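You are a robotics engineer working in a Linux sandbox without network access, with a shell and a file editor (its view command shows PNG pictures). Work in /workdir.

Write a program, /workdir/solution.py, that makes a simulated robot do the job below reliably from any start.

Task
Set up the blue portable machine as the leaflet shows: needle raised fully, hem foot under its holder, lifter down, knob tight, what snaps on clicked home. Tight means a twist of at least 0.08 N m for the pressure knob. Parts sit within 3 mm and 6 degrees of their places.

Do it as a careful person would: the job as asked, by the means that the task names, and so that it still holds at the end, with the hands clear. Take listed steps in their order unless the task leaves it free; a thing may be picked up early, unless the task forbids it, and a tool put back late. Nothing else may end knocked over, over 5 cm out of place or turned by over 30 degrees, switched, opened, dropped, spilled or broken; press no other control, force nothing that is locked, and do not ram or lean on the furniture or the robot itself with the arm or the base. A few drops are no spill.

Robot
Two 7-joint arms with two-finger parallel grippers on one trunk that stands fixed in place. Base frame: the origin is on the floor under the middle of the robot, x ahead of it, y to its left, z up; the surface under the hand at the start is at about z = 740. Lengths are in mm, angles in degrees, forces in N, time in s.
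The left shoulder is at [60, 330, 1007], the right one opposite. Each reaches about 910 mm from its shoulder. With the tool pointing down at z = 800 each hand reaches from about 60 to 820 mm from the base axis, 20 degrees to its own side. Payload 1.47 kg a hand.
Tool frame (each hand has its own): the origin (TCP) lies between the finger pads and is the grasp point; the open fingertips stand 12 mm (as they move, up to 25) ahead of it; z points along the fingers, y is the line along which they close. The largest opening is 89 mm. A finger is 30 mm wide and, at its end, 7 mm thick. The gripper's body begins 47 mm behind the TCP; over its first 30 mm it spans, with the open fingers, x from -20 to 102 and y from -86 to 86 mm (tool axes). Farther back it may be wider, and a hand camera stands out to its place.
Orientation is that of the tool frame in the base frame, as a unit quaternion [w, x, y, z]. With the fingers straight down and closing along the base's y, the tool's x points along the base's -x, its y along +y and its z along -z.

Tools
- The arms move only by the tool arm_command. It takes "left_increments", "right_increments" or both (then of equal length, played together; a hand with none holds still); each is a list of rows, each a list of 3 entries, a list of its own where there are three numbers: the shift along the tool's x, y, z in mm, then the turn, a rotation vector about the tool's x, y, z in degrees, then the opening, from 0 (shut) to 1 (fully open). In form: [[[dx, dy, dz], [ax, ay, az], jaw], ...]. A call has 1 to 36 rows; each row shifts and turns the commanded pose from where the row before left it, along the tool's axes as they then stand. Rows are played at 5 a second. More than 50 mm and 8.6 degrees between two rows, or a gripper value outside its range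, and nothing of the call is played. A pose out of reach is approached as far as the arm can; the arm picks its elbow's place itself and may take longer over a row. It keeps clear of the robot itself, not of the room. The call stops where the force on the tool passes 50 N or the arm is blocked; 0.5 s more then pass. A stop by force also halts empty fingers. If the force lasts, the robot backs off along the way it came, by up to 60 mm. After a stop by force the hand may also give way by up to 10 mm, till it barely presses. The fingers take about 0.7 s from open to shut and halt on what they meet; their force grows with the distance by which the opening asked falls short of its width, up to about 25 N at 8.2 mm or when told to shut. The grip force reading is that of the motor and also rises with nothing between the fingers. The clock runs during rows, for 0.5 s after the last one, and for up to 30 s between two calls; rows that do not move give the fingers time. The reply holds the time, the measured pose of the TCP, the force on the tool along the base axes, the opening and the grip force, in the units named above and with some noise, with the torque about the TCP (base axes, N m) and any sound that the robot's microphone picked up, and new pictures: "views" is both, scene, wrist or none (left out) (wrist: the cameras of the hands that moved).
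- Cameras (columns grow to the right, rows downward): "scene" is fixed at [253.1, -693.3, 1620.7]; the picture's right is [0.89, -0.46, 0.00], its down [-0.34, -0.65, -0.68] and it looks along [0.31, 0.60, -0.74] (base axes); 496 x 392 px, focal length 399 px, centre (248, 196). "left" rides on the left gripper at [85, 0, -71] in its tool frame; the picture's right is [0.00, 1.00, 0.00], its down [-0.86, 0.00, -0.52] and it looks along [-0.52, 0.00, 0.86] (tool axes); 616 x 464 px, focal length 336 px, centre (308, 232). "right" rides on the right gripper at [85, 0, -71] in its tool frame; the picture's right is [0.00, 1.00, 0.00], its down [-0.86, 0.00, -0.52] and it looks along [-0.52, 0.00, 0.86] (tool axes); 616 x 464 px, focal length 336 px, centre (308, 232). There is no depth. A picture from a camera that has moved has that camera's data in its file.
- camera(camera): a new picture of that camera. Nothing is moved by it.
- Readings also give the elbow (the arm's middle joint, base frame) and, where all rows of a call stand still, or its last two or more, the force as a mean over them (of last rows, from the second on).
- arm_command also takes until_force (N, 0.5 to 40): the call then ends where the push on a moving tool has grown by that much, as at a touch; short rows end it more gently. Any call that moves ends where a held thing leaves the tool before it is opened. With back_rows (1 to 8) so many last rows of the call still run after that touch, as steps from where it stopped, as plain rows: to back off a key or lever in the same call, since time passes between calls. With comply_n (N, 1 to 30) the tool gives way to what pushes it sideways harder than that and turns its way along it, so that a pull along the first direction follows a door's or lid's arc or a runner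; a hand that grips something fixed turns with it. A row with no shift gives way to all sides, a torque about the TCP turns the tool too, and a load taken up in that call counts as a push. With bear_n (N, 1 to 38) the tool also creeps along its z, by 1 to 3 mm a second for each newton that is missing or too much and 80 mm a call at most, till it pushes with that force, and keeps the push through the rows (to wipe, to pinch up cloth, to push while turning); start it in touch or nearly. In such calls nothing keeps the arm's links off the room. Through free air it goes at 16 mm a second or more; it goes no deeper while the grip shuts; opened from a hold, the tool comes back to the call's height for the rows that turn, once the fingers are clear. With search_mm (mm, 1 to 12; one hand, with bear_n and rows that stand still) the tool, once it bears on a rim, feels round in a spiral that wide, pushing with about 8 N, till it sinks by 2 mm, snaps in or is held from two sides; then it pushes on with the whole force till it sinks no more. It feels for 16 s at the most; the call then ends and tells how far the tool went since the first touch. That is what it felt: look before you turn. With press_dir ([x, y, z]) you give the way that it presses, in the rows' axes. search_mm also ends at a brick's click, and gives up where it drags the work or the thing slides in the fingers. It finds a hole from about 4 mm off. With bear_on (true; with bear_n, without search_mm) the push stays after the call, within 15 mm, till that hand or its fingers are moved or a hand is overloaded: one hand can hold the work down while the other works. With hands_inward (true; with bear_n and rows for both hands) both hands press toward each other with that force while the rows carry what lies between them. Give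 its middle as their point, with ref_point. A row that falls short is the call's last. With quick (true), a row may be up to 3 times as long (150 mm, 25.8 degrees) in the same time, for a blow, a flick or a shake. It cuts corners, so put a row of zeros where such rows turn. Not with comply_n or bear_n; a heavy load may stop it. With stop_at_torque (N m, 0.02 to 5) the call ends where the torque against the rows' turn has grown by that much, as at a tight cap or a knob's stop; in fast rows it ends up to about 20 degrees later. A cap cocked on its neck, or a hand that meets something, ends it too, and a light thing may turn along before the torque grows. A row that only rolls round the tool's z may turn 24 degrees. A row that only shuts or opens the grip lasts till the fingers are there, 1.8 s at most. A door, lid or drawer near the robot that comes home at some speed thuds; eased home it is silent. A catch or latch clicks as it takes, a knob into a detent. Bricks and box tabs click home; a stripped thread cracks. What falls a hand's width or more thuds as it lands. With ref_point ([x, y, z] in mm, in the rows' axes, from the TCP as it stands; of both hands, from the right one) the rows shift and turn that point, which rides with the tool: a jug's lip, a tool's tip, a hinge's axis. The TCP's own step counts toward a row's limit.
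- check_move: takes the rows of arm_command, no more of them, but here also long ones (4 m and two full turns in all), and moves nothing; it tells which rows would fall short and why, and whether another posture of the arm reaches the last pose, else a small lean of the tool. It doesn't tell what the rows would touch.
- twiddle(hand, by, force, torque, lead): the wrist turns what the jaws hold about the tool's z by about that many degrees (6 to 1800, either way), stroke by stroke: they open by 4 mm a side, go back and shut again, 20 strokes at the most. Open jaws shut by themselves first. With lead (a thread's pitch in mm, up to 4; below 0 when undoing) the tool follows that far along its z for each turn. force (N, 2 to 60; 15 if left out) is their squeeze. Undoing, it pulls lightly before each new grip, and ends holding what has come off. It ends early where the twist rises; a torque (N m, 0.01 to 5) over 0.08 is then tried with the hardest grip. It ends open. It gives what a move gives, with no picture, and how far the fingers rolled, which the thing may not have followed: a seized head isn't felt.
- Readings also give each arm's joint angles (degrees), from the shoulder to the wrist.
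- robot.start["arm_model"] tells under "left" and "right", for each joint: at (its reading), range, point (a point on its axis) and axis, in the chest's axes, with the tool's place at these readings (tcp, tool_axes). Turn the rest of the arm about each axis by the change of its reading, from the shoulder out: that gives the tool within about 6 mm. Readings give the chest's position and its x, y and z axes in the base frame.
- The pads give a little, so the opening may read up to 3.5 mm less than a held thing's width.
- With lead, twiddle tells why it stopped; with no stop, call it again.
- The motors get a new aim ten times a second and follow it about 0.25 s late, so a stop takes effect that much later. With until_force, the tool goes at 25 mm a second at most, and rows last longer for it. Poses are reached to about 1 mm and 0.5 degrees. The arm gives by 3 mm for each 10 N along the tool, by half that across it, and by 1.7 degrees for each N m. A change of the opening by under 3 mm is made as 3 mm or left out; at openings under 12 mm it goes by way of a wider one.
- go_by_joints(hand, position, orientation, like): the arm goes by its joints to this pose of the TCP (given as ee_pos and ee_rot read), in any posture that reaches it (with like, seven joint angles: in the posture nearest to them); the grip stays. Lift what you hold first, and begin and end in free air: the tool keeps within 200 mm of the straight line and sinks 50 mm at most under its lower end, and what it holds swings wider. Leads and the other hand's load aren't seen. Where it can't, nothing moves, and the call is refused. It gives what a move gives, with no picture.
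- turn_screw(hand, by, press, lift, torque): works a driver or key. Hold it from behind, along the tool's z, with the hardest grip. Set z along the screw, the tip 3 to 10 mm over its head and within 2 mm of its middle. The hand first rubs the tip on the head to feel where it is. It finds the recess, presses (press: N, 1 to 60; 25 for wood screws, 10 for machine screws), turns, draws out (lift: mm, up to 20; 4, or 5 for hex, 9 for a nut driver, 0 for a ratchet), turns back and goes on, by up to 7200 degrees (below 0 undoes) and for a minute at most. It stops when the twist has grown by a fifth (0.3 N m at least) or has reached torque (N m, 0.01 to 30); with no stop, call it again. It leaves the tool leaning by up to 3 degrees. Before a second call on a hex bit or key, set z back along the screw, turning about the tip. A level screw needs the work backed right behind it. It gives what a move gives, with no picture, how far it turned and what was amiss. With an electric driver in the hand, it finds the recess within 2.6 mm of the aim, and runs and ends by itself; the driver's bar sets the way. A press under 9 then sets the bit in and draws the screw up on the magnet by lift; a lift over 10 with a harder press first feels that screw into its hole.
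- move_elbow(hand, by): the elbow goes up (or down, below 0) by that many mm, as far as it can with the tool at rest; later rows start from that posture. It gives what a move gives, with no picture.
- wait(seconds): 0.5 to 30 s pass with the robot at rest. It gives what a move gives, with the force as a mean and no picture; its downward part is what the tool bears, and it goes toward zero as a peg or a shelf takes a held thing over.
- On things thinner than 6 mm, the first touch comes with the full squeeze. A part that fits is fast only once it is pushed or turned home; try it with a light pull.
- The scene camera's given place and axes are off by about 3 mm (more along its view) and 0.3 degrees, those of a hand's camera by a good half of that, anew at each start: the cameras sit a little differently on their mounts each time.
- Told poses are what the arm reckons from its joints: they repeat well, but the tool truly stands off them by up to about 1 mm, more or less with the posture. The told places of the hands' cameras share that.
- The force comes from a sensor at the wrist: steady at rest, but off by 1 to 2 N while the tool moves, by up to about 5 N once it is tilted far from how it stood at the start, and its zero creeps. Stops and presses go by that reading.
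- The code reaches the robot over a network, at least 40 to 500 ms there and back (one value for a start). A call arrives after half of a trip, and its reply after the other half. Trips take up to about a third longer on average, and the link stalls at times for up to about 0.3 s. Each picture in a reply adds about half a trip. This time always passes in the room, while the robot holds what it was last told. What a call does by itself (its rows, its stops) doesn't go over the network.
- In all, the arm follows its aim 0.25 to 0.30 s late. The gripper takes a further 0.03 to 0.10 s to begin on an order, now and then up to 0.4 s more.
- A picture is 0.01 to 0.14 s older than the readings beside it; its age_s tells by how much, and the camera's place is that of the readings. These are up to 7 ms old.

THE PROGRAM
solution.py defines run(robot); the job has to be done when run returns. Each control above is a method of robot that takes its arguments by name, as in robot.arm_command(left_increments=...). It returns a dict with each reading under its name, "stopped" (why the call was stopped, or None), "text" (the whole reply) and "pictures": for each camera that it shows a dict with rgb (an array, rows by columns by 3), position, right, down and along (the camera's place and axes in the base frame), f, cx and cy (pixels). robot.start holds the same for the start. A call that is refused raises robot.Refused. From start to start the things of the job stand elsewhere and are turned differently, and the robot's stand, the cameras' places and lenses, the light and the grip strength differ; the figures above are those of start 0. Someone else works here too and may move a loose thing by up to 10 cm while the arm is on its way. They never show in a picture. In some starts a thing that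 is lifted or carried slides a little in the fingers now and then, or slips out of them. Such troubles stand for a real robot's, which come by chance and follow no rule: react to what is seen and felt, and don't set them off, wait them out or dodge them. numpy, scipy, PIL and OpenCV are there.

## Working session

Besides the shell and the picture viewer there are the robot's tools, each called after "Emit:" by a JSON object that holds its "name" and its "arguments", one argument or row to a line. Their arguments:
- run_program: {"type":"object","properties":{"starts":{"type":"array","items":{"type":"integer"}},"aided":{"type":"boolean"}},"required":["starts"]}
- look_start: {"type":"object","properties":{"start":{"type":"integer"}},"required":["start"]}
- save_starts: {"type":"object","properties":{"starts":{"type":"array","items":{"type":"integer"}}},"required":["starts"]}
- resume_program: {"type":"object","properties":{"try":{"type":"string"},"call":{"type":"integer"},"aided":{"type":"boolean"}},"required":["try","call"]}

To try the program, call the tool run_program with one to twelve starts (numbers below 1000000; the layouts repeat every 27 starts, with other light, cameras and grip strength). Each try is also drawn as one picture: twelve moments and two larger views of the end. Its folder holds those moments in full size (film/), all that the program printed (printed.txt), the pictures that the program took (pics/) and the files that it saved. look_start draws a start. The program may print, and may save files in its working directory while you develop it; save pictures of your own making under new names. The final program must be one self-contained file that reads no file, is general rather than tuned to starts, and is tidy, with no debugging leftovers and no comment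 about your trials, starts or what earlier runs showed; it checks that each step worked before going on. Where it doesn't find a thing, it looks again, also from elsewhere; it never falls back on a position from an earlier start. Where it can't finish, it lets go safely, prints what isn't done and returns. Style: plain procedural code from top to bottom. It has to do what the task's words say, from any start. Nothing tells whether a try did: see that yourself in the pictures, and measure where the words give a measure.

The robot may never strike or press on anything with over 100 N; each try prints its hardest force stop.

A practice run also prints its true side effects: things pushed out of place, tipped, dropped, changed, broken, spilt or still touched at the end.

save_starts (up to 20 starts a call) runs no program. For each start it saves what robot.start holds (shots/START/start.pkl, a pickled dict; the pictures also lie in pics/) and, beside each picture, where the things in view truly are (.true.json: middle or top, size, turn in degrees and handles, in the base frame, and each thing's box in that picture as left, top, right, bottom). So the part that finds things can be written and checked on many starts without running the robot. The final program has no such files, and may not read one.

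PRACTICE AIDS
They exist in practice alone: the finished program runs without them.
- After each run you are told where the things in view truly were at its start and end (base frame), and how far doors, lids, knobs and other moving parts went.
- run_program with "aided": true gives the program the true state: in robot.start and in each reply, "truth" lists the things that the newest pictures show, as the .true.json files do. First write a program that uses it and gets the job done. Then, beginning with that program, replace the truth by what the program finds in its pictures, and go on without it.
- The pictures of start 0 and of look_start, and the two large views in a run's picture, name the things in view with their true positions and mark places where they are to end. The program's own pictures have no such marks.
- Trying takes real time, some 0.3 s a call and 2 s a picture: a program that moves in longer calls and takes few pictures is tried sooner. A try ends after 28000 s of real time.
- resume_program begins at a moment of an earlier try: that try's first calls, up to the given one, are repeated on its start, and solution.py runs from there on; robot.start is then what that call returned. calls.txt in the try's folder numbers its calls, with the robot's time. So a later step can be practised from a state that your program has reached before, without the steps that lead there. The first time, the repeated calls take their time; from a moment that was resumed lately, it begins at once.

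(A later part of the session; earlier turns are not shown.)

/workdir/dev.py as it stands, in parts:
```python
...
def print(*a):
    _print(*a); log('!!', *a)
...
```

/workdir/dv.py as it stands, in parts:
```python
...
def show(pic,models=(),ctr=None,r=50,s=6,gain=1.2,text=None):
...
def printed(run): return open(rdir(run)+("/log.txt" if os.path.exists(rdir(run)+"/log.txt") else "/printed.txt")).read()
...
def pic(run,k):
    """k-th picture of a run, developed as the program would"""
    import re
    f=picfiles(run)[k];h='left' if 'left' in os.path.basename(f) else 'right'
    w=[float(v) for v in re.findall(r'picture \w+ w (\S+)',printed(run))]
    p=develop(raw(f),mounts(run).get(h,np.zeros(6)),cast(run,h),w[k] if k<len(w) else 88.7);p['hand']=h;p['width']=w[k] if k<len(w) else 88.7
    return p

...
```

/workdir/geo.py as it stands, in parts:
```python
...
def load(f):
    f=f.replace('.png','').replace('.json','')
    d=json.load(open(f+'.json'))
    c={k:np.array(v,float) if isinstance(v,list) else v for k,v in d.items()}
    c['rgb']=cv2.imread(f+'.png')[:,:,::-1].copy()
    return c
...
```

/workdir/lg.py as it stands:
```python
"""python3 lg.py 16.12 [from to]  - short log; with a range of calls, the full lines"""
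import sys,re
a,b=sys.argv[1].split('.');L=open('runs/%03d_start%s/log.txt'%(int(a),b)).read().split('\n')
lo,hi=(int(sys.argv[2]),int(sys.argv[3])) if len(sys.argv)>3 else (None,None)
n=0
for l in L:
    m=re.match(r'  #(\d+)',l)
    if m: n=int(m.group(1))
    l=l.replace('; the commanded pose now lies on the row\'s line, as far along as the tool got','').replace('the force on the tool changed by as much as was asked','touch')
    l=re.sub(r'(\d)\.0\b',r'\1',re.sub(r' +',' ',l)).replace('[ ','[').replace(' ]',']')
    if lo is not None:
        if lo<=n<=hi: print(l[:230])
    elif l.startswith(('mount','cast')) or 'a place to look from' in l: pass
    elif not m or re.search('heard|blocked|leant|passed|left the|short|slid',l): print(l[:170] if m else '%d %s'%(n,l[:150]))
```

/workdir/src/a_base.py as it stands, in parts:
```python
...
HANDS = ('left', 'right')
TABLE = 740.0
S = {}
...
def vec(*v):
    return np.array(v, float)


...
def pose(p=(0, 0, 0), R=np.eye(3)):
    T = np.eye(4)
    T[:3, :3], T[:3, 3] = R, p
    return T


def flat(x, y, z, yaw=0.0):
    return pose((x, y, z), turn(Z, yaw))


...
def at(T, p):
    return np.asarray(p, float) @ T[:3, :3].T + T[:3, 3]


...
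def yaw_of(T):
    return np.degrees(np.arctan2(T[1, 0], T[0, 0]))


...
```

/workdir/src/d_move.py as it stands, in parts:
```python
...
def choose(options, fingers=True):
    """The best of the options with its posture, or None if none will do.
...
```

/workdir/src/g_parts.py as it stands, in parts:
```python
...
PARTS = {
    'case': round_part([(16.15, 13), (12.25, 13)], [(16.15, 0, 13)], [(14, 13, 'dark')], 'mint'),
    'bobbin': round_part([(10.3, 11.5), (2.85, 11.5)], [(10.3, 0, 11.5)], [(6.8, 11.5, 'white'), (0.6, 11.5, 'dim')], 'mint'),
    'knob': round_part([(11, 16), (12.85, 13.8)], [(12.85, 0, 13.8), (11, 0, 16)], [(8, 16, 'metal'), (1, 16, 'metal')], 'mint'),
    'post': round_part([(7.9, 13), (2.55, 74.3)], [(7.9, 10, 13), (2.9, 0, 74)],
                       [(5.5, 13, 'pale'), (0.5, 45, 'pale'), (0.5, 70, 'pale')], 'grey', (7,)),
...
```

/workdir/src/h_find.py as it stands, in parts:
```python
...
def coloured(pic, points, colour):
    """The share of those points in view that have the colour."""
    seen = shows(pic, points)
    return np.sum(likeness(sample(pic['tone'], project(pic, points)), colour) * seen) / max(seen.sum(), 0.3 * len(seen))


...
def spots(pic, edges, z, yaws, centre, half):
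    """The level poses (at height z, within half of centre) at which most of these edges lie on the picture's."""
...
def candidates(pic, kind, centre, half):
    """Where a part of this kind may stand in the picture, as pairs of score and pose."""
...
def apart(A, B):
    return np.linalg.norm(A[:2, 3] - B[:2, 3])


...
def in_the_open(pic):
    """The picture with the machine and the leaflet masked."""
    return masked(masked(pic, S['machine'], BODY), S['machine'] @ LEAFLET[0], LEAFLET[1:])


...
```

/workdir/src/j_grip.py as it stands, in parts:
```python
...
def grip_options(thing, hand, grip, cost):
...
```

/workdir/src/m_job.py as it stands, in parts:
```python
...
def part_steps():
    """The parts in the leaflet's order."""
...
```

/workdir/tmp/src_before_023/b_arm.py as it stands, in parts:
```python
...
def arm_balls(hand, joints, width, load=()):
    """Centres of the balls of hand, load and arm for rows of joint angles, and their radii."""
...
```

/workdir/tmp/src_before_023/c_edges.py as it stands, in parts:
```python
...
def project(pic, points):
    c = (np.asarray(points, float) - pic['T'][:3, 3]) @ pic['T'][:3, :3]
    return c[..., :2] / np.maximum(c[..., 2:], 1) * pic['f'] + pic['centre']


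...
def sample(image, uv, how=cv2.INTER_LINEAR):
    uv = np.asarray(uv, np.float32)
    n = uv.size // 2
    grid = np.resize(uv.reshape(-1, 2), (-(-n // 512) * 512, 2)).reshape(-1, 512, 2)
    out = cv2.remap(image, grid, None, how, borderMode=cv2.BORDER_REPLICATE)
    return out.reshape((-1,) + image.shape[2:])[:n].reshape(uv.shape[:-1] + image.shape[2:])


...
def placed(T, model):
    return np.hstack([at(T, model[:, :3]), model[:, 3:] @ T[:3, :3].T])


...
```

View /workdir/tmp/o.png

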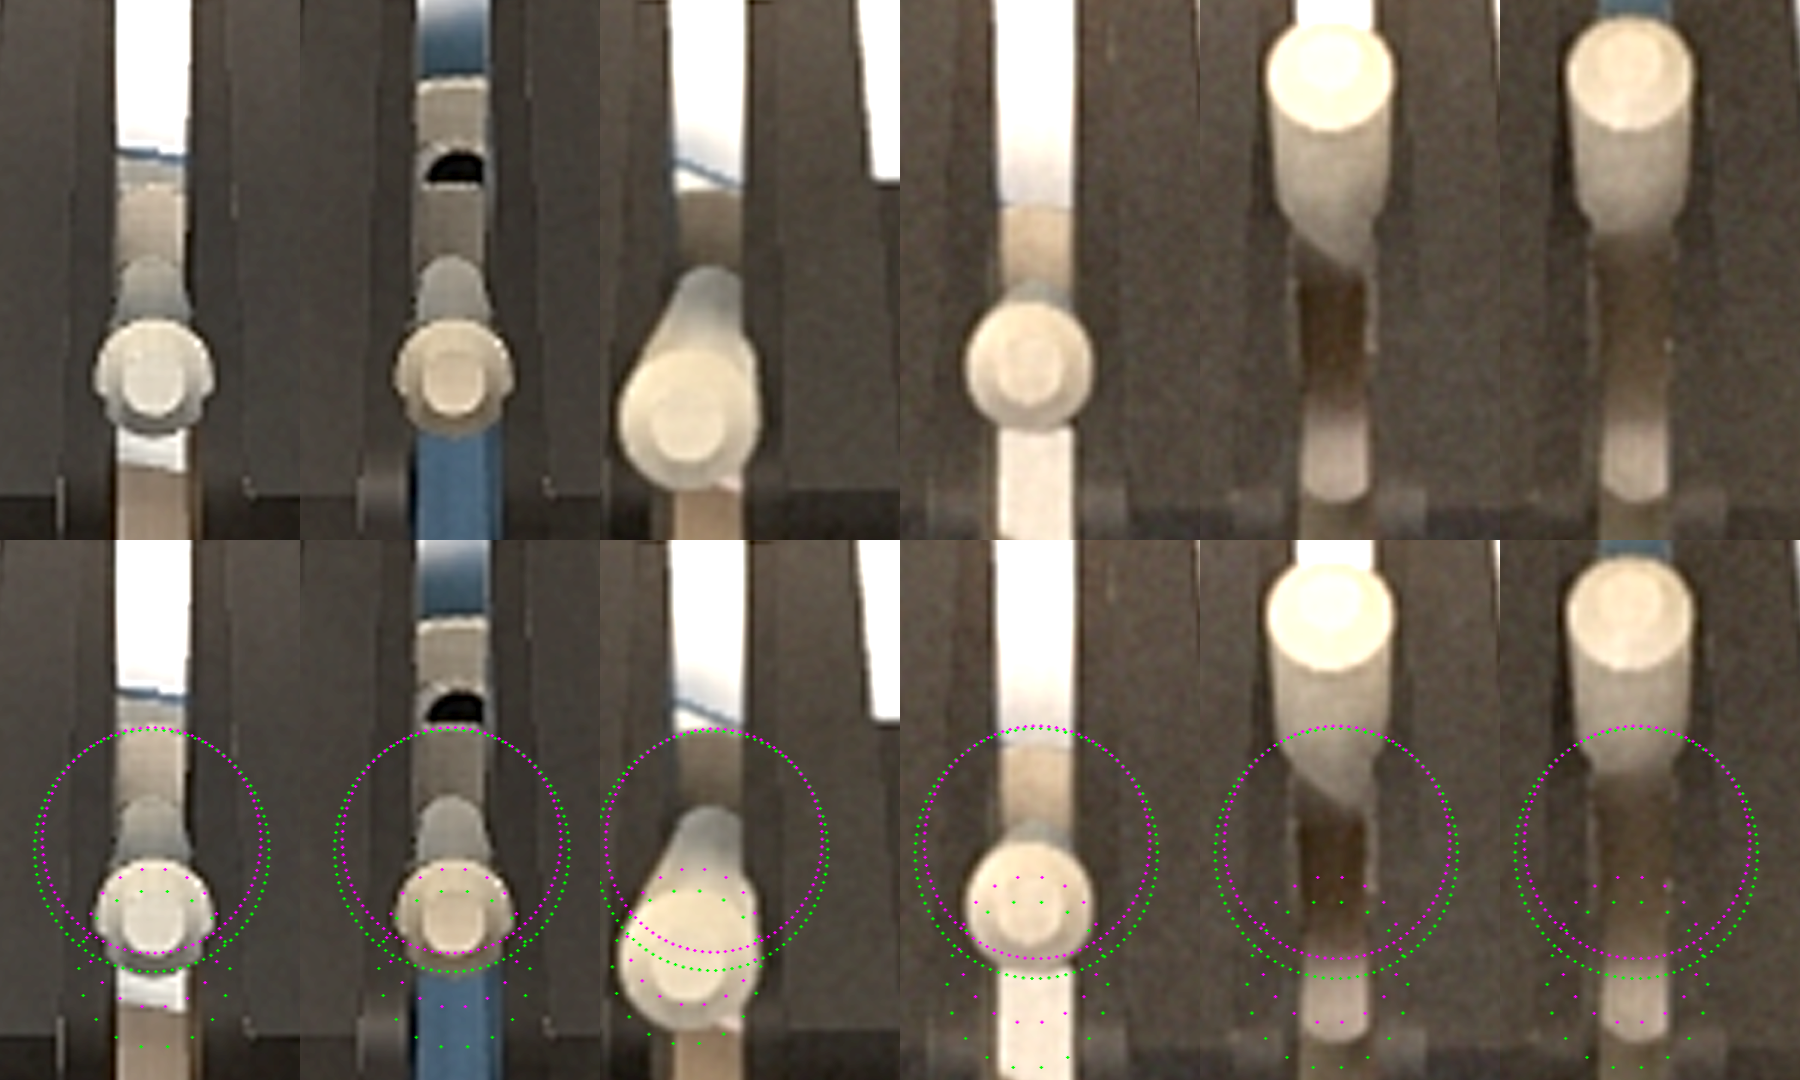

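```bash
cd /workdir && python3 lg.py 32.9 392 408 | cut -c1-200; echo; python3 lg.py 32.2 93 200 | cut -c1-200 | head -90
```

```text
 #392 P41 picture right w 5.2
held moved [-0. -0. -0. -0. 0.2 -0.] 0.54
marks [-0.8 0.2 0. 0.1] 0.96 M [642.1 135.7 740.] 0.17
 #393 t671 r [691. 16.4 1041.4] F [-3.6 -0.7 1.3] tz 0.08 w 5.2 
 #394 t672 r [694.7 15.5 1041.8] F [-3.5 0.7 1.3] tz 0.11 w 5.2 
 #395 t673 r [694.7 15.4 1041.7] F [-3.6 0.6 1.2] tz 0.11 w 5.2 
 #396 P42 picture right w 5.2
held moved [-0.6 -0.4 -0.2 0.1 0.4 0.] 0.44
 #397 t675 r [694.1 14.9 1037.2] F [-3.8 0.2 5.1] tz 0.11 w 5.2 
 #398 t676 r [694.3 15. 1037.3] F [-4.5 -0.9 9.3] tz 0.09 w 5.2 
 #399 t677 r [695.3 14.9 1037.3] F [-5. -1.6 13.7] tz 0.06 w 5.2 
 #400 t678 r [693.3 15.2 1037.3] F [-5.8 -1.9 17.3] tz 0.10 w 5.2 
 #401 t679 r [694.5 15.2 1037.2] F [-6. -2.7 21.1] tz 0.08 w 5.2 
 #402 t680 r [693.6 15.1 1037.1] F [-7.1 -2.8 25.1] tz 0.08 w 5.2 
 #403 t682 r [694. 15.1 1037.] F [-7.6 -3.6 29.4] tz 0.05 w 5.2 
 #404 t683 r [693.7 15.3 1036.5] F [-3.8 -0.7 1.2] tz 0.08 w 5.2 stopped in row 2 (right hand): the arm was blocked
 #405 t684 r [694.8 15.9 1038.4] F [-3.4 0.3 -1.1] tz 0.10 w 5.2 until_force=10 
 #406 t685 r [694.3 17.1 1037.7] F [-3.6 -0.6 0.2] tz 0.09 w 5.2 
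 #407 t688 r [653.9 -9.4 1049.7] F [0.9 0.6 -0.2] tz 0.04 w 5.2 until_force=10 
!! Trying again: stopped in row 2 (right hand): the arm was blocked; the commanded pose is now the measured one
 #408 t690 r [603.3 28.9 1083.7] F [0.6 -0.5 -0.1] tz 0.03 w 5.2 travel 
 OTHER POSTURE [32, 11, 4, 98, -14, 40, 26] [46, 8, -3, 89, -23, 61, 50] [40, 8, 3, 89, -24, 61, 51]

 #93 P16 picture right w 27.6
inspect [-0.6 0.2 -0.5 -0. -0.2 -0.] 1.00
fitted wound bobbin [-0.6 0.2 -0.5 -0. -0.2 -0.] clicks 0
===== fit hook cover call 93 t 131 cpu 23
 #94 t132 r [457.3 -64.3 892.6] F [-0.1 0.2 0.1] tz 0.00 w 27.6 travel 
 #95 t134 r [528.5 -65.3 1051.9] F [-0.1 -0.1 0.] tz -0.00 w 27.6 
 #96 t136 r [440.1 -313.4 1129.7] F [-0.2 0.1 0.] tz -0.01 w 27.6 
 #97 t140 l [490. 262. 839.1] F [-0.8 -0.2 0.3] tz 0.03 w 88.8 travel 
begin_at the hook cover 0.2s ('left', 'cost 78', 'head 157 lean 41', [39, 42, -36, 88, 12, 97, 155])
 #98 t141 l [489.2 262.6 839.5] F [-0.9 -0.4 0.1] tz 0.03 w 88.8 
 #99 t142 l [489.2 262.6 839.5] F [-1. -0.5 0.2] tz 0.03 w 88.8 
 #100 P17 picture left w 88.8
notice 1.0s bobbin(520,169,743|0 0.89 ) cover(421,285,744|158 0.80)
locate cover [422. 285.4 744.4 -7.2 8.6 157.4] 0.97 
 #101 t145 l [437.3 306.1 794.3] F [-1.8 -0.4 0.2] tz 0.03 w 16.8 
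 #102 t146 l [437.4 306.1 794.4] F [-1.9 -0.3 0.3] tz 0.03 w 16.8 
 #103 P18 picture left w 16.8
locate cover [422.3 285.2 745.7 -8.6 9.5 157.6] 0.88 
 #104 t148 l [437.7 306.9 793.9] F [-1.3 -0.7 0.7] tz 0.04 w 16.8 
 #105 t149 l [437.1 306.9 776.1] F [-1.6 -0.5 2.7] tz 0.06 w 16.8 until_force=6 
 #106 t150 l [437.2 306.7 776.2] F [-1.4 -0.6 3.8] tz 0.08 w 16.8 
 #107 t151 l [437.8 306.9 776.] F [-2.3 -0.1 6.7] tz 0.12 w 16.8 
 #108 t152 l [437.8 307. 776.] F [-1.4 -1.2 6.2] tz 0.10 w 16.8 
 #109 t154 l [437.4 307. 775.4] F [-0.8 -1.4 4.5] tz 0.12 w 6.5 
 #110 t155 l [436.6 307.4 793.4] F [-1.1 -0.9 0.1] tz 0.03 w 6 
 #111 t156 l [437.5 307. 819.2] F [-1. -0.7 0.5] tz 0.03 w 6 
 #112 t158 l [377.8 309.8 969.2] F [-0.9 -0.6 0.4] tz 0.03 w 6 travel 
 #113 t160 l [448.1 148.4 896.8] F [-0.5 0. -0.6] tz 0.01 w 6 
 #114 t162 l [492.2 8.4 878.7] F [0.3 -0.3 -0.6] tz -0.00 w 6 
 #115 t164 l [513.2 -61. 882.8] F [1.2 0.5 -0.5] tz 0.00 w 6 
 refused [59, 18, -17, 121, 54, 14, 41] [64, 20, -10, 125, 73, -15, 1] it found no way there; nothing moved
 #116 t166 l [504.4 -51.3 885.3] F [1.4 0.7 -0.7] tz -0.02 w 6 
 refused [69, 19, -17, 129, 57, -14, 17] [67, 22, -1, 129, 92, -46, -38] it found no way there; nothing moved
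 #117 t168 l [450.5 18.1 893.5] F [1.3 1.1 -0.3] tz -0.02 w 6 
 #118 t170 l [450.2 18.2 933.3] F [1.4 0.5 0.3] tz -0.01 w 6 
 #119 t171 l [468.4 32.4 825.9] F [0.9 0.3 -0.3] tz -0.02 w 6 
 #120 t173 l [456.1 23. 810.1] F [1. 0.9 -0.2] tz -0.01 w 6 
 #121 t174 l [450.7 17.9 894.1] F [1.5 0.5 -0.5] tz -0.02 w 6 
 #122 t176 l [521.6 -37.8 853.8] F [1.5 0.3 -0.6] tz -0.02 w 6 
begin_at the place of the hook cover 0.7s ('left', 'cost 51', 'head 0 lean 51', [63, 39, -2, 106, 94, -43, -46])
 #123 t176 l [521.6 -38. 853.6] F [1.5 0.2 -0.2] tz -0.02 w 6 
 #124 P19 picture left w 6
held moved [1.7 -1.2 -0.2 -0.1 -0. -0.4] 0.61
marks [0.1 -0.3 0.5 0.1] 0.87 M [592.8 -15.2 740.5] 0.03
 #125 t178 l [581. -36.6 845.4] F [1.1 0.8 0.] tz -0.03 w 6 
 #126 t179 l [580.9 -36.7 845.6] F [1.1 0.9 -0.2] tz -0.03 w 6 
 #127 P20 picture left w 6
held moved [0.1 0.5 -0.4 -0.2 -0. -0.4] 0.70
 #128 t181 l [581.7 -38.1 837.9] F [2.3 -0.3 2.3] tz -0.00 w 6 
 #129 t182 l [581.5 -38.2 837.4] F [1.3 0.2 1.1] tz -0.00 w 6 
 #130 t183 l [581.5 -38.2 837.4] F [1.1 0.4 0.3] tz -0.02 w 6 
 #131 t184 l [581.6 -38.1 837.5] F [0.8 -1.3 0.] tz -0.07 w 6 
 height 7.2
 #132 t186 l [581.9 -38.1 837.4] F [1.2 -1.2 0.4] tz -0.04 w 6 until_force=6 stopped in row 3 (left hand): touch
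 height 7.1
 #133 t203 l [580.7 -38.7 834.7] F [5.2 -0.1 7.3] tz -0.02 w 6 bear_n=10 search_mm=4 the left tool went since the first touch: [-1, -0.5, -2.4]
 #134 t204 l [580.7 -38.2 835.7] F [7.6 -1.2 -0.1] tz -0.06 w 6 bear_n=1 
 height 5.4
 #135 t206 l [580.9 -38.1 835.7] F [1.3 0.9 0.5] tz -0.04 w 6 until_force=6 stopped in row 3 (left hand): touch
 height 5.4
 #136 t213 l [579.9 -38.1 835.2] F [1.5 -0.1 1.2] tz -0.02 w 6 bear_n=10 search_mm=4 the left tool went since the first touch: [-1.2, 0.3, 0.4] | stopped in row 6 (left hand): it sank and bears again,
 #137 t215 l [579.9 -38.1 835.2] F [1.8 -0.2 1.1] tz -0.03 w 6 bear_n=1 
 height 5
 #138 t216 l [580.2 -38.3 835.3] F [1.5 0.3 1.4] tz -0.03 w 6 until_force=6 stopped in row 3 (left hand): touch
 height 5.1
 #139 t218 l [582.9 -38.1 845.4] F [1.7 0.1 -0.1] tz -0.02 w 6 until_force=10 
 #140 t221 l [520.6 -37.9 853.1] F [1.2 0.3 -0.4] tz -0.02 w 6 until_force=10 
!! Trying again: the hook cover does not go in
begin_at the place of the hook cover 0.1s ('left', 'cost 50', 'head 0 lean 51', [61, 39, 0, 107, 92, -44, -45])
 #141 t222 l [520.8 -37.8 852.8] F [0.9 0.1 -0.3] tz -0.01 w 6 
 #142 P21 picture left w 6
held moved [-0.7 0. 0. 0. 0. -1.5] 0.91
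marks [0.2 0.1 0.4 -0.] 0.86 M [593. -15.2 740.4] 0.03
 #143 t224 l [583. -37.9 845.9] F [1.5 0.4 -0.1] tz -0.02 w 6 
 #144 t225 l [583.1 -37.8 846.2] F [1.4 0.4 0.2] tz -0.01 w 6 
 #145 P22 picture left w 6
held moved [-0.1 0. 0. -0. -0. -0.2] 0.89
 #146 t226 l [582.8 -38. 838.6] F [-0.1 0.4 2.8] tz -0.03 w 6 
 #147 t227 l [582.8 -37.7 837.9] F [-1.9 2.1 4.] tz -0.01 w 6 
 #148 t228 l [582.8 -37.7 837.9] F [-1.9 1.8 3.9] tz -0.00 w 6 
 #149 t230 l [582.7 -37.8 837.7] F [-2.7 2.3 5.3] tz 0.02 w 6 
 height 7.6
 #150 t231 l [582.1 -38.6 836.9] F [-2. 0.9 1.7] tz -0.02 w 6 until_force=6 stopped in row 3 (left hand): touch
 height 6.7
 #151 t246 l [581.4 -38.5 834.9] F [0.4 1. 1.4] tz -0.03 w 6 bear_n=10 search_mm=4 the left tool went since the first touch: [-0.6, 0.2, -1.9] | stopped in row 6 (left hand): it sank and bears again, 
 #152 t248 l [581.2 -38.7 835.] F [1.2 0.6 0.7] tz -0.02 w 6 bear_n=1 
 height 4.9
 #153 t249 l [581.1 -38.9 834.9] F [1.1 0.5 1.1] tz -0.02 w 6 until_force=6 stopped in row 3 (left hand): touch
 height 4.7
 #154 t256 l [579.5 -38.1 834.7] F [0.8 0.4 0.8] tz -0.03 w 6 bear_n=10 search_mm=4 the left tool went since the first touch: [-1.7, 0.8, 0] | stopped in row 6 (left hand): it sank and bears again, or
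```

```bash
cd /workdir && python3 lg.py 32.10 | sed -n '/===== fit hook cover/,$p' | cut -c1-200 | head -70; echo; python3 lg.py 32.3 | sed -n '/===== fit hook cover/,$p' | cut -c1-200 | head -16; echo; python3 lg.py 32.0 | sed -n '/===== fit hook cover/,/===== fit bed/p' | cut -c1-200
```

```text
91 ===== fit hook cover call 91 t 161 cpu 20
95 begin_at the hook cover 0.8s ('left', 'cost 535', 'head -52 lean 37', [-3, 48, 21, 83, 24, 24, -66])
98 notice 1.0s cover(826,81,740|22 0.88)
98 locate cover [826.5 81.5 740. -0. -0. 22.8] 1.00 
101 locate cover [826.6 81.4 740. -0. -0. 22.6] 0.88 
114 held moved [0. 0. 0. 0. 0. 0.] 0.29
114 !! Trying again: the part does not show between the fingers as it should
116 held moved [0. 0. 0. 0. 0. 0.] 0.32
116 !! Trying again: the part does not show between the fingers as it should
118 held moved [0. 0. 0. 0. 0. 0.] 0.32
118 !! Trying again: the part does not show between the fingers as it should
120 held moved [0. 0. 0. 0. 0. 0.] 0.38
120 !! Trying again: the part does not show between the fingers as it should
122 held moved [0. 0. 0. 0. 0. 0.] 0.32
122 !! Trying again: the part does not show between the fingers as it should
124 held moved [-4.9 0.1 0.3 -0.3 16.6 -1.] 0.56
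125  OTHER POSTURE [47, -16, 1, 136, -64, 23, 69] [34, 3, 3, 122, -86, -5, 55] [41, 3, -4, 122, -86, -5, 56]
129 begin_at a bare place on the table 0.7s ('left', 'cost 36', 'head -126 lean 40', [16, 45, -0, 95, -128, -57, 25])
131 held moved [-3.9 -0. 0.3 -0.3 16.9 -1.] 0.56
139 begin_at the hook cover 0.3s ('right', 'cost 43', 'head -40 lean 51', [66, 38, 5, 97, -52, 78, 138])
142 notice 1.3s cover(473,22,740|-55 0.90)
142 !! Giving up: the hook cover is not where it was seen. Not done: hook cover, bed extension, empty bobbin, pressure knob, left spool post, right spool 
143 ===== END t 256 cpu 27
143 

89 ===== fit hook cover call 89 t 137 cpu 23
93 notice 3.1s knob(627,318,744|0 0.65) foot(533,423,756|-8 0.54)
97 notice 3.1s reel(583,-209,744|0 0.89 red) reel(602,-271,744|0 0.86 yellow) cap(544,-289,749|0 0.86) felt(463,-245,749|0 0.84) felt(482,-308,749|0 0.83
101 notice 3.1s bobbin(520,354,743|0 1.00 ) extension(521,59,740|-88 0.97) knob(627,318,742|0 0.66)
104 notice 2.0s cover(844,73,743|-51 0.74)
104 begin_at the hook cover 0.6s no arm reaches the hook cover
104 !! Trying again: no arm reaches the hook cover
104 begin_at the hook cover 0.6s no arm reaches the hook cover
104 !! Trying again: no arm reaches the hook cover
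104 begin_at the hook cover 0.6s no arm reaches the hook cover
104 !! Trying again: no arm reaches the hook cover
104 begin_at the hook cover 0.6s no arm reaches the hook cover
104 !! Trying again: no arm reaches the hook cover
104 begin_at the hook cover 0.6s no arm reaches the hook cover
104 !! Trying again: no arm reaches the hook cover
104 begin_at the hook cover 0.6s no arm reaches the hook cover

91 ===== fit hook cover call 91 t 133 cpu 23
95 notice 3.0s bobbin(595,239,746|0 1.00 ) knob(706,262,744|0 0.65) foot(565,302,757|21 0.59)
99 notice 3.1s post(748,-375,748|0 0.98) post(729,-329,747|0 0.98) reel(699,-411,744|0 0.85 yellow) cap(641,-434,749|0 0.84) reel(674,-352,744|0 0.83 red
103 notice 3.1s bobbin(595,239,744|0 1.00 ) extension(412,-80,740|-105 0.87)
106 notice 2.0s cover(852,68,743|-65 0.72) knob(707,261,744|0 0.67)
109 begin_at the hook cover 0.3s ('left', 'cost 104', 'head -65 lean 51', [3, 60, 4, 62, 61, 47, -102])
112 notice 0.9s cover(851,68,740|-65 0.90)
112 locate cover [852. 68.6 740. -0. -0. -65.2] 1.00 
115 locate cover [852.1 68.4 740. -0. -0. -65.1] 0.82 
129  refused [21, -22, 1, 136, 24, 21, -7] [36, -1, 3, 135, 53, -11, -22] it found no way there; nothing moved
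130  refused [38, -1, 0, 137, 41, -11, -11] [52, 20, 6, 133, 81, -44, -36] it found no way there; nothing moved
132 begin_at the place of the hook cover 0.6s ('left', 'cost 43', 'head 0 lean 51', [50, 37, 4, 112, 81, -41, -42])
134 held moved [-0. -0.1 0. -0. -0. -0.3] 0.85
134 marks [-0. 0. 0.1 -0.] 0.88 M [642.6 35.1 740.1] -0.10
137 held moved [0.1 0. 0. -0. 0. 0.] 0.94
141  height 7.1
142  height 1.1
142  height 1.1
145 begin_at the place of the hook cover 0.1s ('left', 'cost 37', 'head 0 lean 51', [50, 37, 4, 111, 83, -41, -44])
147 inspect [0.3 -0.3 2.6 -1.1 -1.6 -0.4] 0.94
 #151 t231 l [633.1 34.8 828.5] F [-9.8 3.6 25.1] tz 0.07 w 0 until_force=28 heard: snap
154 pressed 28
154 begin_at the place of the hook cover 0.1s ('left', 'cost 37', 'head 0 lean 51', [50, 37, 3, 111, 82, -41, -42])
156 inspect [0.3 -0.5 1.2 0.3 1. 0.1] 0.96
156 fitted hook cover [0.3 -0.5 1.2 0.3 1. 0.1] clicks 1
156 ===== fit bed extension call 156 t 236 cpu 37
```

```bash
cd /workdir && python3 lg.py 32.15 | sed -n '/===== fit left spool post/,$p' | cut -c1-260 | head -60; python3 lg.py 32.15 | head -14 | cut -c1-420
```

```text
379 ===== fit left spool post call 379 t 650 cpu 35
381 begin_at the left spool post 0.2s ('right', 'cost 27', 'head 12 lean 41', [12, 12, 1, 142, 3, -16, -2])
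384 notice 0.8s cap(549,-226,751|0 0.86) reel(600,-155,745|0 0.85 red) reel(609,-219,744|0 0.84 yellow) post(666,-196,748|0 0.79) cap(538,-162,744|0 0.72)
384 locate post [666.5 -196.4 747. -0. 0. 0.] 1.00 
387 locate post [666.7 -196.4 747. -0. 0. -0.] 0.90 
398 begin_at the place of the left spool post 0.2s ('right', 'cost 11', 'head 34 lean 42', [30, 9, 4, 111, -2, 18, 1])
400 held moved [0.1 0. -0.2 -0.1 -0. 0.] 0.67
400 marks [-0.4 0.2 -0.1 0.1] 0.91 M [592.2 186.1 739.9] 0.12
403 held moved [-0.1 0. -0.3 -0. 0.1 0.] 0.67
407  height 11
408  height 7.3
 #409 t696 r [643.7 63.8 1021.7] F [-0.8 0.9 1.1] tz -0.00 w 5.1 bear_n=10 search_mm=4 the right tool went since the first touch: [0, -0.7, -7.1] | heard: snap | stopped 
410  height 0.5
412  height 0.6
414  height 0.4
417 begin_at the place of the left spool post 0.1s ('right', 'cost 56', 'head 34 lean 42', [29, 10, 5, 111, -1, 18, 1])
419 inspect [0.2 -0.1 0.1 -0. -0.3 0.] 0.98
419 fitted left spool post [0.2 -0.1 0.1 -0. -0.3 0.] clicks 3
419 ===== fit right spool post call 419 t 711 cpu 38
423 notice 3.4s foot(437,445,755|13 0.69)
427 notice 3.5s reel(600,-155,746|0 0.83 red) reel(608,-219,746|0 0.82 yellow) post(659,-147,747|0 0.48)
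431 notice 0.9s reel(609,-219,744|0 0.90 yellow)
438 notice 3.3s 
438  OTHER POSTURE [49, -15, 1, 135, 146, -44, -108] [33, -3, -1, 119, 64, -6, -41] [26, -3, 6, 118, 67, -6, -44]
442 notice 2.0s 
446 notice 2.0s 
451 notice 3.4s foot(437,445,758|11 0.76)
457 notice 3.5s felt(477,-172,748|0 0.84) cap(534,-162,749|0 0.81) cap(544,-226,747|0 0.81) felt(485,-236,749|0 0.80)
462 notice 3.3s 
466 notice 3.3s 
469 notice 3.5s felt(485,-236,750|0 0.85) felt(476,-171,749|0 0.84) cap(536,-167,747|0 0.77) cap(544,-231,749|0 0.70) reel(608,-220,745|0 0.66 yellow)
470  OTHER POSTURE [0, -43, 2, 138, 1, 54, 2] [-33, 3, 9, 130, 42, 28, -74] [-27, 3, 3, 130, 43, 28, -74]
473 notice 3.9s 
477 notice 4.4s post(660,-147,746|0 0.90) reel(609,-218,745|0 0.64 yellow) reel(601,-155,745|0 0.61 red)
478 begin_at the right spool post 0.1s ('right', 'cost 55', 'head 106 lean 42', [0, 49, -5, 66, 43, 86, -123])
481 notice 0.7s reel(601,-154,745|0 0.86 red) cap(549,-226,747|0 0.76) cap(539,-163,745|0 0.76) reel(609,-218,745|0 0.69 yellow)
481 !! Trying again: the right spool post is not where it was seen
485 notice 3.1s foot(436,445,754|13 0.66)
489 notice 3.2s post(659,-148,748|0 0.98) cap(547,-227,749|0 0.87) reel(600,-156,746|0 0.85 red) reel(608,-219,745|0 0.82 yellow) felt(478,-172,755|0 0.76
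490 begin_at the right spool post 0.1s ('right', 'cost 60', 'head 106 lean 41', [0, 48, -5, 66, 43, 85, -122])
493 notice 0.6s reel(601,-154,745|0 0.85 red) cap(539,-162,745|0 0.77) reel(609,-218,745|0 0.72 yellow) cap(548,-226,747|0 0.71)
493 !! Trying again: the right spool post is not where it was seen
497 notice 2.9s foot(437,445,755|13 0.66)
501 notice 3.0s reel(608,-219,746|0 0.85 yellow) reel(600,-156,746|0 0.83 red) cap(547,-227,750|0 0.82) felt(484,-236,748|0 0.77) cap(539,-165,751|0 0.70)
505 notice 0.8s reel(600,-154,744|0 0.92 red) reel(609,-218,744|0 0.76 yellow)
512 notice 3.0s 
516 notice 1.8s 
520 notice 2.0s reel(601,-155,746|0 0.78 red) cap(548,-227,747|0 0.77) reel(609,-219,744|0 0.69 yellow)
525 notice 2.9s foot(437,445,758|10 0.74)
531 notice 4.2s felt(477,-172,748|0 0.84) felt(485,-236,749|0 0.83) cap(534,-162,749|0 0.81) cap(544,-226,747|0 0.81)
536 notice 4.5s 
540 notice 3.7s reel(609,-220,745|0 0.86 yellow) cap(549,-229,747|0 0.70) cap(539,-164,745|0 0.63)
543 notice 4.6s felt(484,-235,748|0 0.84) felt(476,-170,749|0 0.83) cap(536,-166,746|0 0.75) reel(607,-220,745|0 0.69 yellow) cap(544,-230,749|0 0.69)
547 notice 5.5s 
551 notice 5.7s post(660,-147,746|0 0.93) felt(475,-171,748|0 0.85) reel(601,-155,745|0 0.84 red) cap(549,-225,751|0 0.81) reel(609,-218,745|0 0.81 yellow
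553 begin_at the right spool post 0.3s ('right', 'cost 58', 'head 106 lean 42', [-0, 49, -5, 66, 43, 85, -122])
556 notice 1.0s reel(601,-155,745|0 0.86 red) cap(538,-162,743|0 0.82) cap(549,-226,747|0 0.74) reel(609,-218,745|0 0.71 yellow)
556 !! Trying again: the right spool post is not where it was seen
560 notice 4.1s foot(436,445,754|14 0.64)
564 notice 4.5s cap(547,-227,749|0 0.84) reel(600,-156,745|0 0.83 red) reel(608,-219,746|0 0.82 yellow) felt(484,-236,749|0 0.77) felt(478,-172,754|0 0.73
12 machine [592.06, 185.66, 740, 0.13]
12 notice 4.8s bobbin(514,386,744|0 1.00 ) bobbin(455,376,744|0 0.98 ) reel(600,-154,746|0 0.92 red) reel(609,-219,745|0 0.90 yellow) cap(546,-226,746|0 
17 notice 3.1s bobbin(515,387,745|0 0.98 red) bobbin(456,376,744|0 0.97 ) extension(442,188,740|-128 0.97) knob(569,381,743|0 0.60)
22 notice 3.4s post(665,-196,748|0 0.98) reel(608,-219,746|0 0.85 yellow) reel(600,-155,746|0 0.83 red) felt(475,-171,748|0 0.83) cap(547,-227,749|0 0.82
26 notice 3.4s bobbin(456,377,744|0 0.92 ) bobbin(515,389,746|0 0.92 red) foot(437,445,758|12 0.81) case(513,459,750|0 0.81) cover(638,475,743|-71 0.74) 
26 ===== fit bobbin case call 26 t 50 cpu 16
27 begin_at the bobbin case 0.7s ('left', 'cost 68', 'head -29 lean 51', [-45, 7, 3, 147, 86, 48, -146])
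30 notice 0.7s bobbin(456,377,744|0 0.99 ) bobbin(515,389,744|0 0.98 red) case(513,458,742|0 0.91) knob(569,381,744|0 0.65)
30 locate case [512.5 459.3 744. 0. 0. 0.] 0.96 
33 locate case [512.7 459.4 744. 0. 0. 0.] 0.84 
42  OTHER POSTURE [-38, -5, 6, 144, 81, 45, -124] [-14, -0, 5, 146, 70, 17, -89] [-27, -0, 18, 146, 70, 17, -89]
43  refused [-27, -0, 18, 146, 70, 17, -89] [9, 5, 4, 148, 60, -11, -54] it found no way there; nothing moved
46 begin_at the place of the bobbin case 0.3s ('left', 'cost 65', 'head 0 lean 52', [30, 19, 4, 151, 41, -45, -10])
48 held moved [-0.1 -0. -1.2 0. 0. 0.] 0.83
```

```bash
cd /workdir && python3 - <<'E'
from dv import *
import re
def picno(run,call):
    return [int(p) for c,p in re.findall(r'#(\d+) P(\d+)',printed(run)) if int(c)<=call][-1]
ims=[]
for run,c in (('32.15',481),('32.15',427),('32.10',101),('32.10',114),('32.10',124),('32.10',142)):
    k=picno(run,c);p=pic(run,k); ims.append(show(p,r=None,s=1,text='%s %d'%(run,k)))
cv2.imwrite('tmp/o.png',np.vstack([np.hstack(ims[:3]),np.hstack(ims[3:])]))
E
```

```text
(no output)
```

View /workdir/tmp/o.png

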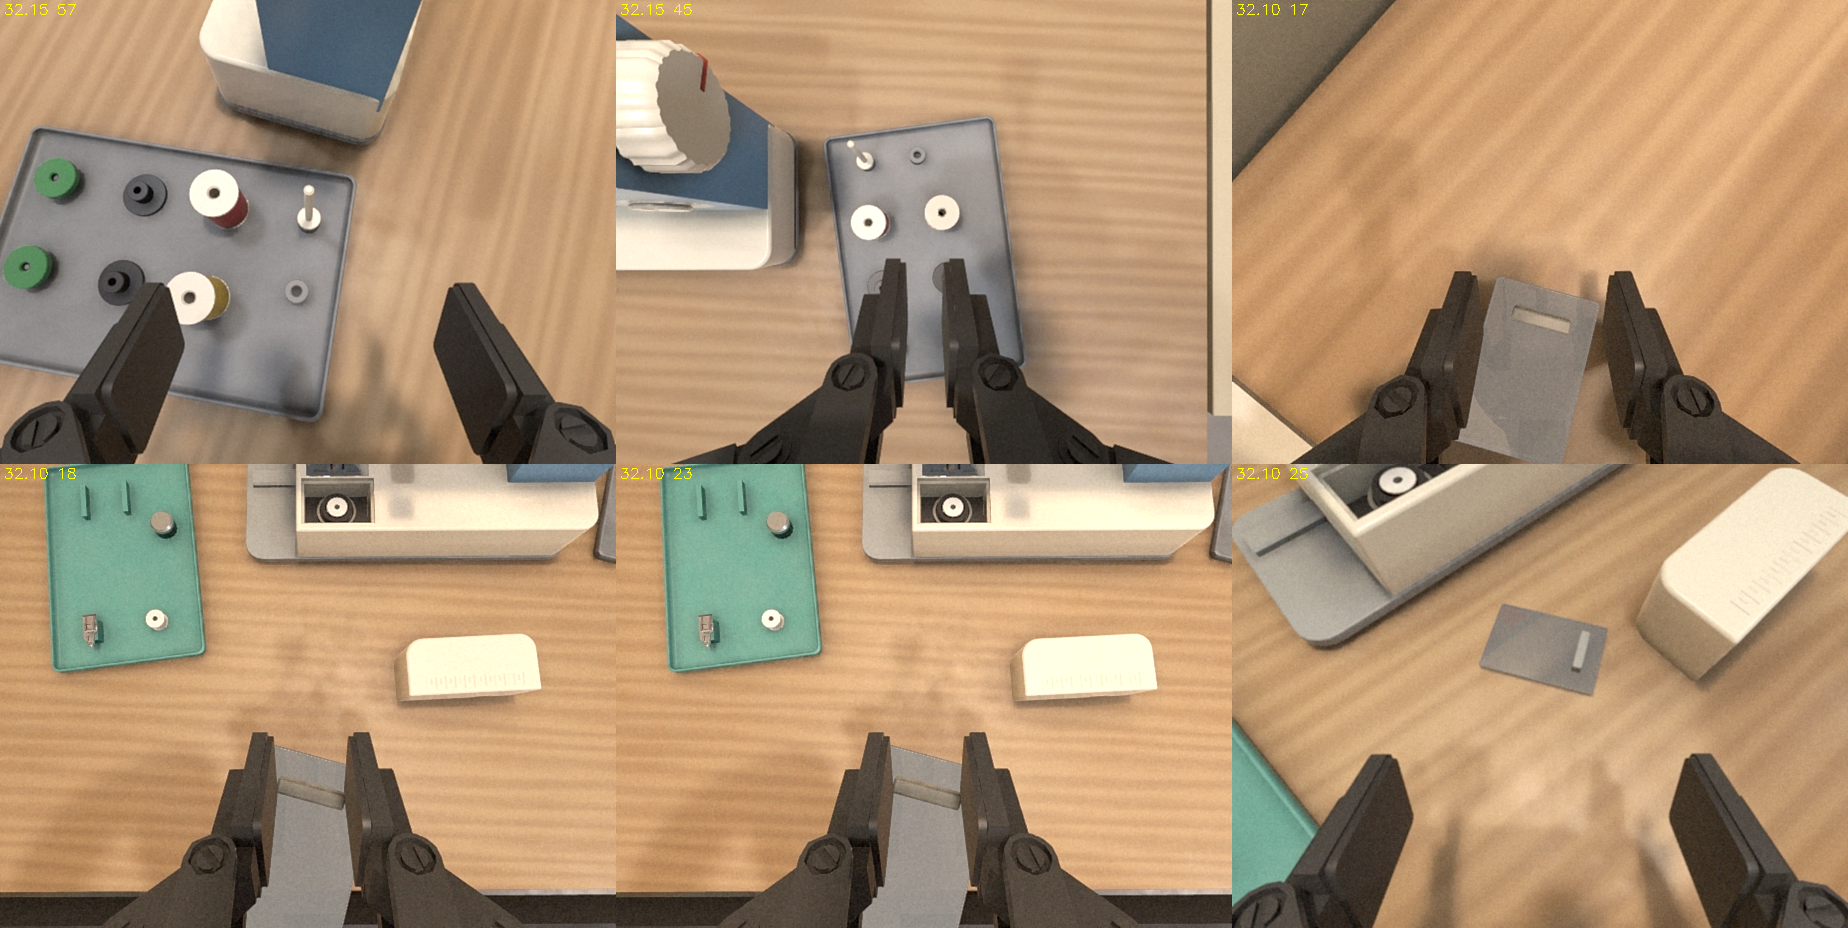

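```bash
cd /workdir && python3 - <<'E'
from dv import *
S.update(pickle.load(open('runs/032_start15/state_0419.pkl','rb')))
ims=[]
for k in (57,45):
    p=in_the_open(pic('32.15',k)); c=vec(660,-147,747)
    sh=PARTS['post']
    main = sh['edges'][np.abs(sh['edges'][:, 2] - sh['level']) < 1.9]
    pl=spots(p,main,TABLE+7+13,[0],c,130)
    for i,P in enumerate(pl):
        if apart(P,pose(c))<8:
            T=P@flat(0,0,-13); print(i,T[:3,3],[round(coloured(p,at(T,q[:,:3]),col),2) for q,col in sh['patches']])
    T=flat(660,-147,747)
    print([round(coloured(p,at(T,q[:,:3]),col),2) for q,col in sh['patches']],[sample(p['tone'],project(p,at(T,q[:,:3]))).mean(0) for q,col in sh['patches']])
    print([(round(s,2),T[:3,3]) for s,T in candidates(p,'post',c,130)])
    q=dict(p,rgb=(p['rgb']*(1-0.4*p['hidden'][...,None])).astype(np.uint8))
    ims.append(show(q,[placed(T,sh['edges'])],r=80,s=4))
cv2.imwrite('tmp/o.png',np.hstack(ims))
E
```

```text
0 [ 660.   -146.31  747.  ] [np.float64(0.89), np.float64(0.13), np.float64(0.98), np.float64(0.96)]
23 [ 654.5  -147.69  747.  ] [np.float64(0.41), np.float64(0.18), np.float64(0.04), np.float64(0.87)]
29 [ 664.81 -146.31  747.  ] [np.float64(0.42), np.float64(0.15), np.float64(0.04), np.float64(0.89)]
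54 [ 664.81 -151.12  747.  ] [np.float64(0.36), np.float64(1.0), np.float64(0.13), np.float64(0.85)]
[np.float64(0.89), np.float64(0.13), np.float64(0.97), np.float64(0.96)] [array([ 0.12, -0.21,  0.36], dtype=float32), array([ 0.14, -0.25, -0.21], dtype=float32), array([ 0.12, -0.22,  0.38], dtype=float32), array([ 0.07, -0.11, -0.19], dtype=float32)]
[(np.float64(0.28), array([ 660.01, -146.92,  746.7 ])), (np.float64(0.06), array([ 601.7 , -153.22,  745.66])), (np.float64(0.08), array([ 600.12, -156.61,  746.14])), (np.float64(0.06), array([ 589.51, -160.76,  746.76])), (np.float64(0.05), array([ 599.26, -142.37,  746.74])), (np.float64(0.19), array([ 616.14, -213.27,  746.38])), (np.float64(0.17), array([ 614.69, -212.48,  747.18])), (np.float64(0.03), array([ 685.75, -206.55,  748.53]))]
0 [ 660.   -147.99  747.  ] [np.float64(0.89), np.float64(0.25), np.float64(0.99), np.float64(0.98)]
[np.float64(0.9), np.float64(0.34), np.float64(0.99), np.float64(0.98)] [array([ 0.12, -0.2 ,  0.33], dtype=float32), array([ 0.11, -0.18, -0.11], dtype=float32), array([ 0.11, -0.2 ,  0.48], dtype=float32), array([ 0.08, -0.12, -0.11], dtype=float32)]
[(np.float64(0.47), array([ 659.34, -147.99,  747.96])), (np.float64(0.14), array([ 596.4 , -150.58,  746.95])), (np.float64(0.13), array([ 605.22, -151.75,  746.42])), (np.float64(0.29), array([ 606.66, -212.4 ,  746.54])), (np.float64(0.26), array([ 605.37, -228.75,  746.46])), (np.float64(0.18), array([ 612.22, -216.83,  746.36])), (np.float64(0.15), array([ 605.74, -223.02,  746.49])), (np.float64(0.23), array([ 609.51, -156.57,  746.11]))]
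```

View /workdir/tmp/o.png

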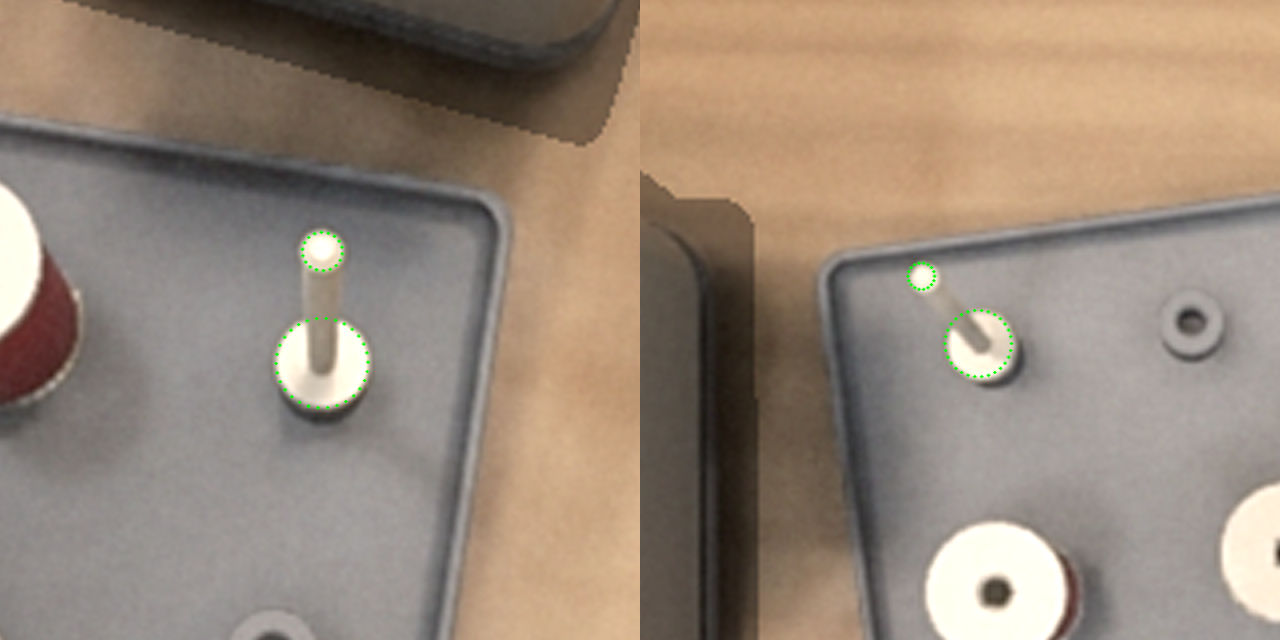

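```bash
cd /workdir && sed -n 741,744p runs/032_start1/calls.txt | cut -c1-400; python3 - <<'E'
from dv import *
S.update(pickle.load(open('runs/032_start1/state_0736.pkl','rb')))
st=part_steps()[-1]
print([(t['kind'],t['T'][:3,3],yaw_of(t['T'])) for t in S['things']])
th=[t for t in S['things'] if t['kind']=='foot'][0]
opts=[]
for hand in HANDS:
    for g in st['holds']: opts+=grip_options(th,hand,g,0)
pl=choose(opts); print(pl['hand'],pl['cost'],pl['joints'],pl['way'][0][:3,3],pl['way'][-1][:3,3])
c,r=arm_balls(pl['hand'],pl['joints'],34)
for p,q in list(zip(c[0],r))[-12:]: print(p,q)
E
ls runs/032_start1/film | head -20
```

```text
741 1119.5 s go_by_joints
742 1121.6 s go_by_joints
743 1123.8 s go_by_joints
744 1125.8 s go_by_joints
[('foot', array([498.73, 407.57, 756.87]), np.float64(-20.036659468503252))]
left 120.28730612990908 [-49.49  45.67  -7.88 154.47 -71.19 -80.19 -18.  ] [410.19 439.86 806.8 ] [483.36 413.18 780.8 ]
[368.44 455.09 917.05] 24.0
[334.99 467.29 899.65] 18.0
[269.86 491.04 864.14] 44.0
[230.39 505.43 880.27] 48.0
[195.31 518.23 894.6 ] 52.0
[161.35 505.62 827.77] 58.0
[174.87 516.89 874.57] 60.0
[188.39 528.17 921.36] 60.0
[204.61 541.7  977.52] 58.0
[ 220.84  555.23 1033.68] 60.0
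[ 239.77  571.01 1099.2 ] 70.0
[ 214.29  521.65 1174.54] 85.0
00_0s.png
01_49s.png
02_95s.png
03_132s.png
04_189s.png
05_294s.png
06_408s.png
07_631s.png
08_753s.png
09_881s.png
10_1087s.png
11_1248s.png
```

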